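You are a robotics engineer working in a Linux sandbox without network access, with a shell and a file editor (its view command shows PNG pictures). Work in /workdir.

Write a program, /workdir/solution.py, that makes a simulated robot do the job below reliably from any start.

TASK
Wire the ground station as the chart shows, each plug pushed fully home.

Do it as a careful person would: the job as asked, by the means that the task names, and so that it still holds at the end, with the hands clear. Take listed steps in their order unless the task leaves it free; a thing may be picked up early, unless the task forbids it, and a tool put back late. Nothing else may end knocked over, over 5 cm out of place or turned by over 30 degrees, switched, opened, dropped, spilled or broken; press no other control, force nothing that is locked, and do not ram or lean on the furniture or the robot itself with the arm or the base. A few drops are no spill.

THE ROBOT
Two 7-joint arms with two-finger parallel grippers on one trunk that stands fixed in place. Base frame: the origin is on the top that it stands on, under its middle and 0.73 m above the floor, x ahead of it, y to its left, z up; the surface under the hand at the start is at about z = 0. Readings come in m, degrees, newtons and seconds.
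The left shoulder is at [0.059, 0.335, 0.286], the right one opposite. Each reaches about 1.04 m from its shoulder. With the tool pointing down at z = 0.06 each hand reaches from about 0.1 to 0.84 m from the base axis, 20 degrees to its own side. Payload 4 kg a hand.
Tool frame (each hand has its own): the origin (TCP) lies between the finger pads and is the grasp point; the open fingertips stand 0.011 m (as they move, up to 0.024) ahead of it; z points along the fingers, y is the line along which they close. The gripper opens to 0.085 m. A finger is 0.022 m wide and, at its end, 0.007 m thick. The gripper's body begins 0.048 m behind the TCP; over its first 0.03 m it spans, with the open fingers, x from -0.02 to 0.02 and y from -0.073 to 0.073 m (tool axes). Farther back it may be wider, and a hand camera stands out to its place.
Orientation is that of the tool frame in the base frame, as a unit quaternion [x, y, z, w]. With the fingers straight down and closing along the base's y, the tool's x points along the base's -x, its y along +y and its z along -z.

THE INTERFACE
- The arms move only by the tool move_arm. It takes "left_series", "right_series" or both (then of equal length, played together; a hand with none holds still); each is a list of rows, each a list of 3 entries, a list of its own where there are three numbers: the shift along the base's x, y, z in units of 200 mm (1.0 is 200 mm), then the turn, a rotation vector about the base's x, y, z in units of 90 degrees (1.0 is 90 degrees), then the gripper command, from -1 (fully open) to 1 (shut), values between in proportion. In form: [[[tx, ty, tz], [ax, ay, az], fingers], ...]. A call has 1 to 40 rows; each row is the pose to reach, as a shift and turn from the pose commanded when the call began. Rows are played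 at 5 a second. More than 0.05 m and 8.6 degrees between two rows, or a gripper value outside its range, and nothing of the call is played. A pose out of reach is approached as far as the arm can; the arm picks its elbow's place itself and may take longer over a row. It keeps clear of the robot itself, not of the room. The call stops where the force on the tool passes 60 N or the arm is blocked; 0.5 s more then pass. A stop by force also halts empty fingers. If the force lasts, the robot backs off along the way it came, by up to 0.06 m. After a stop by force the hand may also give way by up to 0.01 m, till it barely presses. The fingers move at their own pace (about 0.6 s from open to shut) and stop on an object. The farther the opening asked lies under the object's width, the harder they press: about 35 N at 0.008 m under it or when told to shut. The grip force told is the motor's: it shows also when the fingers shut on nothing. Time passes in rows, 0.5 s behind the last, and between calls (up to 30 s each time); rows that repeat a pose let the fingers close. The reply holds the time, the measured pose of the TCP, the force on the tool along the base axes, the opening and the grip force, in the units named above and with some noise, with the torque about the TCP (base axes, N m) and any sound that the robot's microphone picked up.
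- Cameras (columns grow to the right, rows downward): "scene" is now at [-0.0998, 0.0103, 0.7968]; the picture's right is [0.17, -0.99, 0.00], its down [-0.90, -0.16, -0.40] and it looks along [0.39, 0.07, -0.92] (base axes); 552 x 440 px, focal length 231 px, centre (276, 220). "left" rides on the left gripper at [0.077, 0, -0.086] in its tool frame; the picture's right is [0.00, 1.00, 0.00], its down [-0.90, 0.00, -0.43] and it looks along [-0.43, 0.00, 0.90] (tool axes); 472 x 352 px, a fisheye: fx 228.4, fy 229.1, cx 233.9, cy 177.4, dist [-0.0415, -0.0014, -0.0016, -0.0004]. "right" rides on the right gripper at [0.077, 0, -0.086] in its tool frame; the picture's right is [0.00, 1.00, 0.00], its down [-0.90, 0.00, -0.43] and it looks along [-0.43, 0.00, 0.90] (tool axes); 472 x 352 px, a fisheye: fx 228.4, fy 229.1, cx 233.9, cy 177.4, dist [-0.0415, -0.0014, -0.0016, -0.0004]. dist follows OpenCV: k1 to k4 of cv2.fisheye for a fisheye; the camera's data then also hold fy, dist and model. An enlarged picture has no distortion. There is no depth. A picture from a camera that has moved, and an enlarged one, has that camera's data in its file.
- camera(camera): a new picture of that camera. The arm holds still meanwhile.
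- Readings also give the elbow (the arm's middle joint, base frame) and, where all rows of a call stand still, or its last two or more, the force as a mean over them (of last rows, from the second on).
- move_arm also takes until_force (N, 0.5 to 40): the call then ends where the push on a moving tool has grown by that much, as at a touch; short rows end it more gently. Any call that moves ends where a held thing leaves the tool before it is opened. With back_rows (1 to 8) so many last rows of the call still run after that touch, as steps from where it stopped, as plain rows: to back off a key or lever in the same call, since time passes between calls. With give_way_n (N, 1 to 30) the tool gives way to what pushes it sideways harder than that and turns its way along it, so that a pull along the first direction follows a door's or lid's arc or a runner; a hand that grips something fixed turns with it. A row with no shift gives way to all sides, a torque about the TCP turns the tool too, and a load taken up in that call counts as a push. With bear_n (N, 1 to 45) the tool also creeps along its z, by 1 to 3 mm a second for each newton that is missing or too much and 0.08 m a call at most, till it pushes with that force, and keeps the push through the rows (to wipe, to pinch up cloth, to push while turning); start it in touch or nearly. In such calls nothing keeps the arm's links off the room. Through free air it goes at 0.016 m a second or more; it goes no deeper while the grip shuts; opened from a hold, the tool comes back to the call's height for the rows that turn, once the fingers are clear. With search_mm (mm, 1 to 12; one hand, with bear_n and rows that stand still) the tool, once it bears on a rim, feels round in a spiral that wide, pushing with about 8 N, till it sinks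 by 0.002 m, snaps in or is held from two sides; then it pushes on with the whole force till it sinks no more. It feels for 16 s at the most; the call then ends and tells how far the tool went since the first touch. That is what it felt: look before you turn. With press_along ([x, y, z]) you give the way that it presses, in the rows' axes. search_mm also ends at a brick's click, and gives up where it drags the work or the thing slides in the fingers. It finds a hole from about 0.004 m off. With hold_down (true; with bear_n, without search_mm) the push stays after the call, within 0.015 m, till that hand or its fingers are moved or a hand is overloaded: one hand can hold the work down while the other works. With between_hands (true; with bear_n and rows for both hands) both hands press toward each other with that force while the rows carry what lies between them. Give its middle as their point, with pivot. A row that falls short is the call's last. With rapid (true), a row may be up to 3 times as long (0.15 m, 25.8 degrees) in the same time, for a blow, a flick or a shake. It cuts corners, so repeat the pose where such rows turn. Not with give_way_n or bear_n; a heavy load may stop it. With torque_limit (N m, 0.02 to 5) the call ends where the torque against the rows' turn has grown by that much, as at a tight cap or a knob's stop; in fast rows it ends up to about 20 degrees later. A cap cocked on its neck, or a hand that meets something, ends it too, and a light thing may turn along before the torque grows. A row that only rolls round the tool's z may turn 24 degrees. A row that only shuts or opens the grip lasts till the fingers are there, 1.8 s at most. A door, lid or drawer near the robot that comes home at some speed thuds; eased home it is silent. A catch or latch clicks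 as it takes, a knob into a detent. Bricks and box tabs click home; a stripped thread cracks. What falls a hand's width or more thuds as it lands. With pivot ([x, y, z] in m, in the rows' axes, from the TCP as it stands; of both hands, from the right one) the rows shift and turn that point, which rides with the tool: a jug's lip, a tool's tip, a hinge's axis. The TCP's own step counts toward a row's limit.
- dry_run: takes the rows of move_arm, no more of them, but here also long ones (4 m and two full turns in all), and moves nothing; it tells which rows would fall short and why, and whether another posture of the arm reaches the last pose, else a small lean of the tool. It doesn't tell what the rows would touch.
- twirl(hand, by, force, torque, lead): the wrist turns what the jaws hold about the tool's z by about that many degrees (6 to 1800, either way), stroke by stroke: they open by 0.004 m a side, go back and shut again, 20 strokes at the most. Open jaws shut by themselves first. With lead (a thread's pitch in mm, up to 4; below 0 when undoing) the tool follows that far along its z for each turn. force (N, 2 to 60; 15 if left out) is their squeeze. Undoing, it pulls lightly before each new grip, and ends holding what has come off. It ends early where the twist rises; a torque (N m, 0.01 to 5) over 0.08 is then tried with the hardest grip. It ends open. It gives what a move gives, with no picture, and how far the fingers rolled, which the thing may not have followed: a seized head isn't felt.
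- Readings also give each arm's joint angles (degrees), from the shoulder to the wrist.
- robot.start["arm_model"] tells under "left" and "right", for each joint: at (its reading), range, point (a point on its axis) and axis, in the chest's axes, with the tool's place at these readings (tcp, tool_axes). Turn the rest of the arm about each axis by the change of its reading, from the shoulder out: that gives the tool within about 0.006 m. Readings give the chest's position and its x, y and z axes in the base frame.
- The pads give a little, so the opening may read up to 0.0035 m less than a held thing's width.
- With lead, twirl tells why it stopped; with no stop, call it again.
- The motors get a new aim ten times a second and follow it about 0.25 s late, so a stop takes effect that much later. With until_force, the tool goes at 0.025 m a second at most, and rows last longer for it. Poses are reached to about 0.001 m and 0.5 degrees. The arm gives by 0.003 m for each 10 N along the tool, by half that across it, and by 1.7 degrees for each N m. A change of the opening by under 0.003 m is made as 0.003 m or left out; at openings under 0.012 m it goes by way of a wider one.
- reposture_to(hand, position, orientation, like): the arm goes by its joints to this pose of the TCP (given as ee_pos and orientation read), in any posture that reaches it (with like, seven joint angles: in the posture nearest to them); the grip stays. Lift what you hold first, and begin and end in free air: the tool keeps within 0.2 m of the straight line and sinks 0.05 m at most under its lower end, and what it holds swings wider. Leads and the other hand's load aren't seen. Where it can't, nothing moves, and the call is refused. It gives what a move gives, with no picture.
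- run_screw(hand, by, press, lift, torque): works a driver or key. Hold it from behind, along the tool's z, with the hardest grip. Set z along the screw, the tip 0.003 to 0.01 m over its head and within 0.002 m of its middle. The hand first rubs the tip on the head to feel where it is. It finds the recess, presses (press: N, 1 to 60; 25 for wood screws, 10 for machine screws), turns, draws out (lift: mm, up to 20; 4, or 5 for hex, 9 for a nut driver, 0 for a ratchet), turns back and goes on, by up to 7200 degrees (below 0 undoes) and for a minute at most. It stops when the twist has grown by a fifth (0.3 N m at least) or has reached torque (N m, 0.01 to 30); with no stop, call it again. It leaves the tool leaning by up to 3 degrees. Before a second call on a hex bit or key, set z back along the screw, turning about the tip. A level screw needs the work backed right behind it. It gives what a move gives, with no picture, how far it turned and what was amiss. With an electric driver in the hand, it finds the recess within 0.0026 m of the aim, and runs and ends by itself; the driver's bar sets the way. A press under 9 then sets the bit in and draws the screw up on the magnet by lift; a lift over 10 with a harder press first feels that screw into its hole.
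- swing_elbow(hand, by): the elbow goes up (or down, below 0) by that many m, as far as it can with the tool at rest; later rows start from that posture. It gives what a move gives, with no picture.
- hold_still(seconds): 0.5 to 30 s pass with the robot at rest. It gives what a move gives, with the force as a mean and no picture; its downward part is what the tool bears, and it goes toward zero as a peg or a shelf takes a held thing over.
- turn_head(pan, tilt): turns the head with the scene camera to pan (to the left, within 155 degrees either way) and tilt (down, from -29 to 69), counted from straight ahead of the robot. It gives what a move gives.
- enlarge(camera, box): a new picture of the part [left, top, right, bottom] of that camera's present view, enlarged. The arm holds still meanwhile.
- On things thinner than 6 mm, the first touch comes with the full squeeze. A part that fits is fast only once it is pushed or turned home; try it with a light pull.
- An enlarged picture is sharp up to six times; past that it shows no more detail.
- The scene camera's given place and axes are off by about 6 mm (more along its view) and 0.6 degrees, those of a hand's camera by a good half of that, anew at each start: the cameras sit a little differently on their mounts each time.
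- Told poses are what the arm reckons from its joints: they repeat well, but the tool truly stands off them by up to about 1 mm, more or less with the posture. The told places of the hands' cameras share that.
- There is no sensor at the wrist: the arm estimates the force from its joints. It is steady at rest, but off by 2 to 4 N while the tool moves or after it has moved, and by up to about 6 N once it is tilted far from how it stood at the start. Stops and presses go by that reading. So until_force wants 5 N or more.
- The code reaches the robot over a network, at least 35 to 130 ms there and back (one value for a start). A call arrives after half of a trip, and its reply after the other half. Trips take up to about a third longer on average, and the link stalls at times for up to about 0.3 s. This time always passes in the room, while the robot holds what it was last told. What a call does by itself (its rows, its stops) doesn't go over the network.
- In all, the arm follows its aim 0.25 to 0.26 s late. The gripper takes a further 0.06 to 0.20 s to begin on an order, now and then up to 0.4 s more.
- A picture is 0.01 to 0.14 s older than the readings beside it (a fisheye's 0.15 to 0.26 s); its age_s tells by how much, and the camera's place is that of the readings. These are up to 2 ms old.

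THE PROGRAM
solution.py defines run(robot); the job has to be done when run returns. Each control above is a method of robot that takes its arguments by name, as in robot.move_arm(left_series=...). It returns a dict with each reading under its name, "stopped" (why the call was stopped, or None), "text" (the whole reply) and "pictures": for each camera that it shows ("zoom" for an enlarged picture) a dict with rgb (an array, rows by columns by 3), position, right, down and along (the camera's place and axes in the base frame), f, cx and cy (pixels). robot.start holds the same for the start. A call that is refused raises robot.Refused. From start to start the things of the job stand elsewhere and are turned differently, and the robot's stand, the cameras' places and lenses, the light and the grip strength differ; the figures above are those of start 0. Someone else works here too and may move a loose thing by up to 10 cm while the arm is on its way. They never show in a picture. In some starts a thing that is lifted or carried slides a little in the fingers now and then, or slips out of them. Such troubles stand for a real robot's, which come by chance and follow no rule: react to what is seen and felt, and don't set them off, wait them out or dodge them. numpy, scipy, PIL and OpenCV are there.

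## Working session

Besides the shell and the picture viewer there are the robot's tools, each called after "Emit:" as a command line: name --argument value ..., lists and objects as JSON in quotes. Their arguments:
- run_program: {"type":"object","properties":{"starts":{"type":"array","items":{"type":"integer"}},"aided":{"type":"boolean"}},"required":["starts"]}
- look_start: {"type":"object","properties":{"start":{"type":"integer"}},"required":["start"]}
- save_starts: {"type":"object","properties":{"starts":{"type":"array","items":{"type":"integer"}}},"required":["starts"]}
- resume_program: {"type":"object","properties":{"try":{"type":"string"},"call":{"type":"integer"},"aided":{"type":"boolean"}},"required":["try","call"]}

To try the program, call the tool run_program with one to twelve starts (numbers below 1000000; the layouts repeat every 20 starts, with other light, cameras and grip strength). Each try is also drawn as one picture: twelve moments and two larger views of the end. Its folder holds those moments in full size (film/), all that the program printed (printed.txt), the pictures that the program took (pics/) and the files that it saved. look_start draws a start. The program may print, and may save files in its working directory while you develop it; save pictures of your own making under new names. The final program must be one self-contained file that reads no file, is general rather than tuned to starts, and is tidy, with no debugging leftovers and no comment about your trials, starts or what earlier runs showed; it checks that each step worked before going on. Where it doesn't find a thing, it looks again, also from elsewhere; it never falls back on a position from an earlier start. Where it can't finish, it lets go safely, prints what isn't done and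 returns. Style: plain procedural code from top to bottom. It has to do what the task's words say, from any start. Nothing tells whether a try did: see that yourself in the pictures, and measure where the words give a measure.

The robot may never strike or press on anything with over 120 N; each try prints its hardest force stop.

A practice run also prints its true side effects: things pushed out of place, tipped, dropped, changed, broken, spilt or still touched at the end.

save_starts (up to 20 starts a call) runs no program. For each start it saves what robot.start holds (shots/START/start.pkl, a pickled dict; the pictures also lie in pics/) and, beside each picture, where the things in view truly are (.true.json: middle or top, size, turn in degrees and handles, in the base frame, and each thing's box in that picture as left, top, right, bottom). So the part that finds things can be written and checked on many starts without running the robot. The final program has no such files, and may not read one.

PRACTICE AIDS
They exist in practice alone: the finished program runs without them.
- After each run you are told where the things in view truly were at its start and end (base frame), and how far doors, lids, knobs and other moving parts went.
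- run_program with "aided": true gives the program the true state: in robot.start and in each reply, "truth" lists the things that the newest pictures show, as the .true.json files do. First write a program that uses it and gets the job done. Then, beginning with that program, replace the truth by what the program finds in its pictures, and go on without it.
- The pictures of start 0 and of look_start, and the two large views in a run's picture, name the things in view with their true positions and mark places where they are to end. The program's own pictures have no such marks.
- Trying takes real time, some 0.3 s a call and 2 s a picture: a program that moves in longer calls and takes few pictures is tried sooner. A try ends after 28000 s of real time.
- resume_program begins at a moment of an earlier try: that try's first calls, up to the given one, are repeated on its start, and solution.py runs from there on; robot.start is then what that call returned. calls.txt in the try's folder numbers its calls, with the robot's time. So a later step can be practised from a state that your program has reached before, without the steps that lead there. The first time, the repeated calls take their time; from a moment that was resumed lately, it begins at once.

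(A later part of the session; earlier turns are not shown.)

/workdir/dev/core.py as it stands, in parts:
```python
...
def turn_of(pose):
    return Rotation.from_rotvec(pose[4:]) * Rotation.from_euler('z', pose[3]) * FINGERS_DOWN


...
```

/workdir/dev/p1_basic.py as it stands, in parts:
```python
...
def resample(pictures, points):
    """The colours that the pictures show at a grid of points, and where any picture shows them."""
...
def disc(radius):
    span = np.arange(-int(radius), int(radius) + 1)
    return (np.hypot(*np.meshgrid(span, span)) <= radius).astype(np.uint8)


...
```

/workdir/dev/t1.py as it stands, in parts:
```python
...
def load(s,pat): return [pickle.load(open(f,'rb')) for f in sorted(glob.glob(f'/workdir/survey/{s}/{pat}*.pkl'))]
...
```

```bash
cd /workdir && cut -c1-250 runs/012_start21/log.txt | grep -E 'fit|origin|dry' ; cut -c1-230 runs/012_start25/log.txt | sed -E 's/F \[[^]]*\] w [0-9.]+//' | grep -v ring | head -24;  grep -E 'fit|origin|dry' runs/012_start25/log.txt | cut -c1-230
cat > tmp/t.py <<'E'
import sys; sys.path.insert(0,'/workdir/dev')
from t1 import *
ims=[]
for f in sorted(glob.glob('runs/01[12]_*/*fing*.pkl')):
    p=pickle.load(open(f,'rb')); R=turn_of(p['pose'])
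    z,y=np.meshgrid(np.arange(0.030,-0.018,-0.0001),np.arange(-0.02,0.02,0.0001),indexing='ij')
    pts=p['pose'][:3]+R.apply(np.stack([0*y+0.011,y,z],-1).reshape(-1,3)).reshape(*y.shape,3)
    im=resample([p],pts)[0].astype(np.uint8)[...,::-1].copy()
    g=im.astype(float).mean(-1); row=g[150:250].mean(0); d=np.abs(np.gradient(ndimage.gaussian_filter1d(row,1)))
    l=np.argmax(d[100:140])+100; r=np.argmax(d[260:300])+260
    col=(g[:,85:105].mean(1)+g[:,295:315].mean(1)); d=np.abs(np.gradient(ndimage.gaussian_filter1d(col,1)))
    a=np.argmax(d[30:90])+30; b=np.argmax(d[380:470])+380
    print(f[5:],p['w'],'mid %.2f span %.2f tip %.2f top %.2f'%((y[0,l]+y[0,r])*500,(y[0,r]-y[0,l])*1000,z[a,0]*1000,z[b,0]*1000))
    ims.append(im)
cv2.imwrite('tmp/a.png',np.hstack(ims[:4]))
E
python tmp/t.py
```

```text
   6    1.2 = {origin=[0.4749 0.0176 0.  ] yaw=0.006638}
  40   37.6   fit [ 0.8  0.2 -4.  -0.   2.1  2.2 -2.2 -9.5 -5.9] res [-0.7  0.2  1.4 -0.4  0.6  2.7 -0.4 -0.8 -0.7 -0.4 -1.   1.1  1.9 -0.9  0.1  0.2 -0.6 -0.7  0.3  0.1 -1.3 -0.   0.3  0.4 -0.1 -0.5 -0.2]
  40   37.6 = {origin=[0.4727 0.0081 0.  ] yaw=0.0007802}
  68   66.3   fit [ -0.4   1.7   0.8  -1.2  -1.9  -0.9  -2.8 -10.1  -5.6] res [-0.4  0.8 -1.  -0.8  0.5  1.5 -1.4 -2.  -0.7  0.3 -0.7 -0.2  1.6 -0.8  1.4  0.7  1.1  0.2 -0.1  0.6  0.3 -0.2 -0.3 -0.2 -0.1 -0.5 -0.2]
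  68   66.3 = {origin=[0.4721 0.0075 0.  ] yaw=0.001058}
  68   66.3 correct_head_camera [{origin=[0.4727 0.0081 0.  ] yaw=0.0007802}]
  70   66.3   fit [ 4.6  0.3 11.9 -1.9  6.2  5.2] res [ 0.1  0.  -0.1  0.  -0.1 -0.2  0.   0.1 -0.1  0.   0.3 -0.   0.2  0.   0.4 -0.  -0.4  0.1 -0.2 -0.   0.8  0.1  1.2 -0.2  0.6  0.5]
   0    0.0 locate_station []
   6    1.1 = {origin=[0.4676 0.162 0.  ] yaw=-0.7818}
   6    1.1 choose_wrist [left]
   7    4.9   > l 12  [0.3263, 0.5762, 0.2857]  J [-21, 9, 24, 101, -4, 70, -137] E [0.12, 0.36, 0.7]    2.0s
   9    8.0   > l 12  [0.3373, 0.447, 0.2868]  J [-9, 0, 14, 110, 0, 69, -142] E [0.06, 0.34, 0.71]    1.5s
  11   11.1   > l 12  [0.4319, 0.5682, 0.2849]  J [-18, 19, 20, 87, -7, 74, -135] E [0.2, 0.38, 0.68]    1.7s
  12   22.4   > l 0  [0.4318, 0.5684, 0.2854]  J [-19, 19, 19, 87, 173, -74, 44] E [0.19, 0.38, 0.68]    6.6s
  13   23.3   > l 0  [0.432, 0.5682, 0.2859]  J [-19, 19, 19, 87, 173, -74, 44] E [0.19, 0.38, 0.68]    0.9s
  14   26.4 > l 12  [0.2822, 0.5355, 0.22]  J [-5, 6, 41, 119, 175, -56, -12] E [0.11, 0.34, 0.7]    2.2s
  14   26.4 choose_wrist [right]
  15   28.8 > r 9  [0.2348, -0.0923, 0.2203]  J [53, 4, 0, 119, 0, 56, 120] E [0.08, -0.31, 0.71]    1.7s
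  15   28.8 look_at_chart []
  19   30.1 = [[0 6] [1 2] [3 7] [4 8] [5 9]]
  19   30.1 measure_station [left]
  21   35.6   > l 20  [0.2669, 0.0541, 0.0823]  J [72, 27, 25, 124, 158, -32, 41] E [0.13, 0.14, 0.66]    3.1s
  24   37.9   > l 7  [0.2498, 0.0207, 0.1168]  J [85, 26, 36, 119, 157, -41, 10] E [0.08, 0.14, 0.66]    1.9s
  26   37.9   > dry left hand would fall short: row 3, 4, 5, 6 (row 3: the arm would meet the other arm; short by 0.005 m and 4.0 degrees; no clear posture reaches the la
  28   40.6   > l 9  [0.3772, 0.1655, 0.0816]  J [55, 31, 39, 122, 147, -37, 22] E [0.19, 0.15, 0.64]    2.1s
  31   42.9   > l 7  [0.4105, 0.1826, 0.1174]  J [48, 27, 34, 116, 157, -43, 45] E [0.2, 0.19, 0.66]    1.6s
  34   45.1   > l 7  [0.426, 0.2151, 0.0819]  J [34, 30, 24, 117, 159, -36, 76] E [0.24, 0.21, 0.65]    1.6s
  37   48.2   > l 11  [0.6244, 0.4133, 0.0819]  J [6, 49, 28, 77, 155, -59, 98] E [0.38, 0.3, 0.55]    2.1s
  40   50.4   > l 7  [0.6067, 0.38, 0.1175]  J [14, 45, 36, 81, 151, -61, 71] E [0.36, 0.26, 0.58]    1.5s
  43   52.8   > l 7  [0.5745, 0.363, 0.0818]  J [20, 47, 42, 91, 143, -56, 49] E [0.35, 0.23, 0.57]    1.7s
  45   56.4   > l 14  [0.2814, 0.5358, 0.2202]  J [26, 18, 87, 119, 159, -61, 9] E [0.19, 0.28, 0.68]    3.0s
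   6    1.1 = {origin=[0.4676 0.162 0.  ] yaw=-0.7818}
  26   37.9   > dry left hand would fall short: row 3, 4, 5, 6 (row 3: the arm would meet the other arm; short by 0.005 m and 4.0 degrees; no clear posture reaches the la
  45   56.4   fit [ 0.2 -2.3  2.3  2.1 -0.1  0.4 12.9  4.8 -4.5] res [ 1.5 -0.4  2.  -0.3 -0.1  0.6 -0.3 -0.3 -1.5  0.5 -0.1 -0.1 -1.4  0.8  0.1 -0.7  0.1 -0.8  0.8  0.3 -0.   0.1  0.6  0.2 -0.1]
  45   56.4 = {origin=[0.4805 0.1669 0.  ] yaw=-0.7863}
  73   80.2   fit [-2.6 -3.   0.7  1.6 -6.5 -4.4 14.5  6.3 -3.3] res [-0.7  0.1 -0.4 -1.1 -0.8  0.1 -1.4  0.1  0.6 -0.3  0.6 -0.2  2.8  1.4 -0.9 -1.   0.2  0.3 -1.1 -0.7  0.7  0.3 -0.1]
  73   80.2 = {origin=[0.4821 0.1684 0.  ] yaw=-0.7852}
  73   80.2 correct_head_camera [{origin=[0.4805 0.1669 0.  ] yaw=-0.7863}]
  75   80.2   fit [-0.5 -1.6 -0.7  8.7 -1.   2.4] res [-0.2 -0.   0.1 -0.2  0.3  0.2 -0.  -0.   0.   0.   0.1  0.2 -0.2 -0.3 -0.1  0.1 -0.1 -0.3 -0.1  0.9 -0.1  0.2]
011_start0/072_fingleft.pkl 0.0116 mid -0.50 span 14.80 tip 21.20 top -12.70
011_start0/074_fingright.pkl 0.0116 mid 1.35 span 16.10 tip 22.00 top -14.70
011_start3/066_fingleft.pkl 0.0124 mid 0.85 span 13.90 tip 22.00 top -12.10
011_start3/068_fingright.pkl 0.0116 mid -0.85 span 14.70 tip 21.50 top -12.30
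012_start21/072_fingleft.pkl 0.0115 mid -0.15 span 14.90 tip 22.00 top -12.00
012_start21/074_fingright.pkl 0.0123 mid 0.05 span 13.10 tip 22.40 top -14.00
012_start25/077_fingleft.pkl 0.0124 mid -0.00 span 15.40 tip 25.30 top -13.60
012_start25/079_fingright.pkl 0.0121 mid 0.80 span 15.00 tip 21.20 top -13.20
```

```bash
cd /workdir && python - <<'E'
import cv2,numpy as np,pickle
ims=[cv2.resize(pickle.load(open(f'survey/{s}/{h}.pkl','rb'))['rgb'][...,::-1],(236,236),interpolation=cv2.INTER_AREA) for s in range(20) for h in('fl','fr')]
cv2.imwrite('tmp/b.png',np.vstack([np.hstack(ims[i:i+8]) for i in range(0,40,8)]))
E
```

```text
(no output)
```

View /workdir/tmp/b.png

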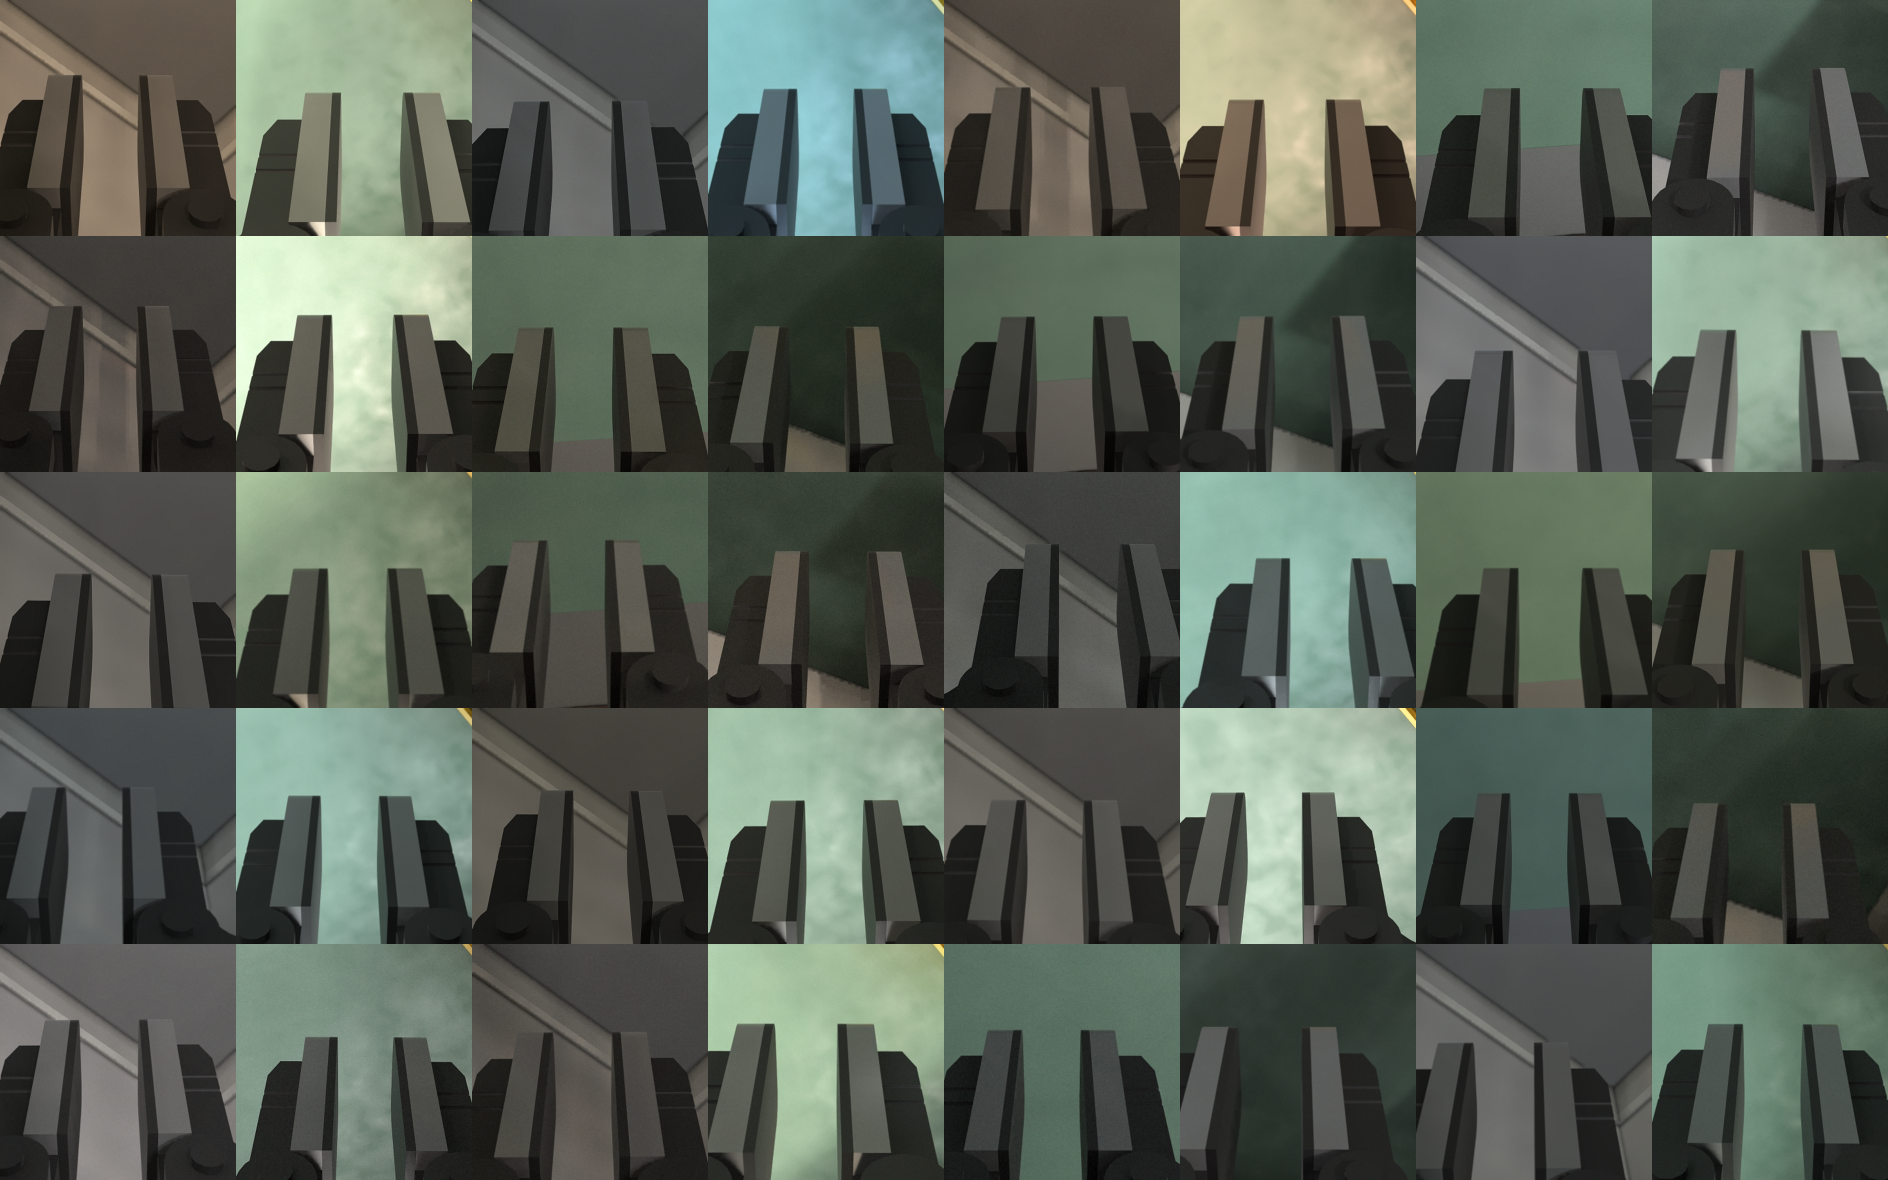

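View /workdir/tmp/a.png

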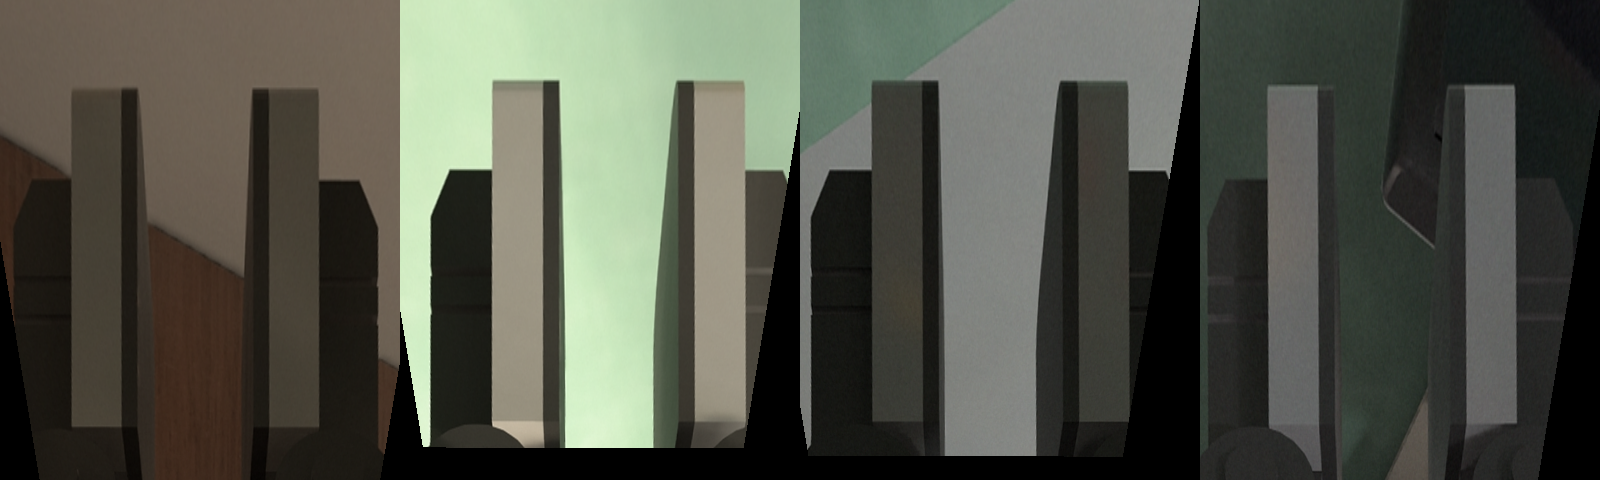

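```bash
cd /workdir && cat > tmp/fing.py <<'E'
import sys; sys.path.insert(0,'/workdir/dev')
from t1 import *
def plane(p,pos,R,step=0.0001):
    z,y=np.meshgrid(np.arange(0.045,-0.03,-step),np.arange(-0.032,0.032,step),indexing='ij')
    pts=pos+R.apply(np.stack([0*y+0.011,y,z],-1).reshape(-1,3)).reshape(*y.shape,3)
    return y,z,resample([p],pts)
def finger_error(p,pos,R,E):
    step=0.0002
    y,z,(rgb,seen)=plane(p,pos,R,step)
    light=cv2.GaussianBlur(np.log(rgb+12),(0,0),1.0)
    inside=cv2.erode(seen.astype(np.uint8),disc(4))
    down,across=(np.tanh(12*np.gradient(light,axis=a))*inside[...,None] for a in (0,1))
    across=across.mean(-1); down=np.abs(down).mean(-1)
    ys=np.r_[[e[0]*s for s in (1,-1) for e in E['long'] for _ in range(12)]]
    zs=np.r_[[t for s in (1,-1) for e in E['long'] for t in np.linspace(e[1],e[2],12)]]
    sg=np.r_[[e[3]*s for s in (1,-1) for e in E['long'] for _ in range(12)]]
    y2=np.r_[[t*s for s in (1,-1) for e in E['cross'] for t in np.linspace(e[1],e[2],6)]]
    z2=np.r_[[e[0] for s in (1,-1) for e in E['cross'] for _ in range(6)]]
    def val(layer,Y,Z): return ndimage.map_coordinates(layer,[(z[0,0]-Z)/step,(Y-y[0,0])/step],order=1)
    def score(x):
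        s,dy,dz=[np.asarray(a)[...,None] for a in np.broadcast_arrays(*x)]
        return (val(across,s*ys+dy,s*zs+dz)*sg).mean(-1)+val(down,s*y2+dy,s*z2+dz).mean(-1)
    best=np.array([1.0,0,0])
    g=np.meshgrid(np.arange(0.86,1.16,0.02),np.arange(-0.012,0.012,0.0004),np.arange(-0.02,0.02,0.0004),indexing='ij')
    sc=score(g); best=np.array([a.flat[sc.argmax()] for a in g])
    g=np.meshgrid(best[0]+np.arange(-0.03,0.03,0.002),best[1]+np.arange(-0.0005,0.0005,0.00005),best[2]+np.arange(-0.0008,0.0008,0.00005),indexing='ij')
    sc=score(g); best=np.array([a.flat[sc.argmax()] for a in g])
    s,dy,dz=best
    cam=R.inv().apply(p['position']-pos)
    # apparent = cam + s*(true - cam_true)
    true_cam=np.array([0.011,0,0])-(np.array([0.011,dy,dz])-cam)/s
    return true_cam-cam,sc.max()
E={'long':[(0.0074,-0.011,0.02,1),(0.0124,-0.011,0.010,-1)],'cross':[(0.0215,0.0062,0.012),(-0.0125,0.008,0.012),(0.0125,0.013,0.016)]}
if __name__=='__main__':
    D=[];acc=0;n=0
    for s in range(20):
        for h,hn in (('fl','left'),('fr','right')):
            p=load(s,h)[0]; pos=np.array(p[hn+'_pos']); R=Rotation.from_quat(p[hn+'_quat']); t=time.time()
            d,sc=finger_error(p,pos,R,E); D.append(np.r_[d*1000,sc])
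            q=dict(p,position=p['position']+R.apply(d)); y,z,(im,ok)=plane(q,pos,R)
            acc=acc+im/np.median(im[300:500,400:430])*ok[...,None]; n=n+ok[...,None]
    D=np.array(D); np.set_printoptions(precision=2,suppress=True,linewidth=200); print(D.T,D.mean(0),D.std(0),time.time()-t)
    m=acc/np.maximum(n,1); cv2.imwrite('tmp/a.png',np.clip(m*120,0,255)[...,::-1]); np.save('tmp/mean.npy',m)
    g=np.log(m.mean(-1)+0.1)
    from scipy.signal import find_peaks
    d=np.gradient(g[380:540].mean(0)); k=find_peaks(np.abs(d),0.03)[0]; print(y[0,k]*1000,d[k])
    for c in ((0.008,0.012),(0.013,0.016),(0.006,0.007)):
        sel=(np.abs(y[0])>c[0])&(np.abs(y[0])<c[1]); d=np.gradient(g[:,sel].mean(1)); k=find_peaks(np.abs(d),0.015)[0]; print(c,z[k,0]*1000,d[k])
E
python tmp/fing.py
```

```text
[[ -0.52  -1.52   0.     2.72  -1.03   0.79  -3.23  -1.02   2.41  -2.51   0.     1.63   0.26   0.53  -2.82  -4.98   0.53   0.79  -2.78   0.    -4.2   -3.04  -2.78  -0.78   1.07   3.31   2.45   1.07
    0.     0.81   1.36   3.94  -1.53   4.79  -2.05  -6.69  -0.39  -4.44   1.87  -0.51]
 [  1.79  -3.42   2.8    1.31   0.9    1.76  -2.97  -1.86   0.91  -3.43   2.     2.84   0.25  -0.31  -2.61   0.36  -1.3   -2.46   3.25  -1.8   -6.33  -5.99  -4.31  -1.89   5.67   0.83  -1.39  -0.87
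    1.2    4.56  -1.47   2.78   1.06  -3.3    0.35   2.58   2.64   6.13   5.57  -1.15]
 [ -3.68   5.34   4.3   -3.57   1.85   3.46   5.83  -5.24 -10.13   0.99   1.7   -3.74  -1.8   -3.92  11.54   7.35   4.55   1.75  -3.33  -3.9    0.75   2.73   7.33  -3.58  -5.37  -6.11  -6.39  -0.43
    0.1   -5.04  -4.87  -4.88  -1.3   -5.47   2.57   6.4    0.17   3.92   2.56   0.08]
 [  1.81   1.84   1.67   1.9    1.79   1.89   1.81   1.63   1.79   1.88   1.86   1.74   1.87   1.66   1.29   1.64   1.5    1.92   1.77   1.67   1.42   1.63   1.59   1.72   1.76   1.78   1.83   1.9
    1.75   1.86   1.71   1.73   1.62   1.9    1.73   1.79   1.91   1.38   1.44   1.86]] [-0.41  0.12 -0.19  1.73] [2.47 2.98 4.69 0.15] 0.3622000217437744
[-25.2 -24.6 -24.1 -23.7 -18.4 -12.6  -7.5  -5.9  -4.6   4.4   4.9   6.    7.5  12.6  18.4  24.5  24.8  25.6  26.3] [ 0.1   0.1   0.11  0.1  -0.26  0.29 -0.23  0.13  0.04 -0.03 -0.05 -0.14  0.24 -0.28  0.23 -0.09 -0.09 -0.11 -0.11]
(0.008, 0.012) [ 21.3 -12.4 -13.2 -13.6 -24.7 -25.9] [-0.03 -0.09 -0.02 -0.02 -0.02 -0.76]
(0.013, 0.016) [ 12.4   2.6   1.9  -1.3 -12.7 -19.5 -21.  -24.7 -25.1 -25.8] [-0.18  0.02 -0.02  0.02  0.02 -0.06  0.04 -0.14 -0.02 -0.63]
(0.006, 0.007) [ 21.4  20.4 -15.1 -17.1 -17.4 -18.4 -18.7 -19.  -19.7 -20.3 -20.6 -22.1 -23.8 -24.6 -25.2 -25.9] [-0.14 -0.02 -0.03 -0.03 -0.04  0.02 -0.03 -0.04 -0.04 -0.02 -0.05  0.02  0.02 -0.07  0.02 -0.71][ WARN:0@15.812] global loadsave.cpp:1063 imwrite_ Unsupported depth image for selected encoder is fallbacked to CV_8U.
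```

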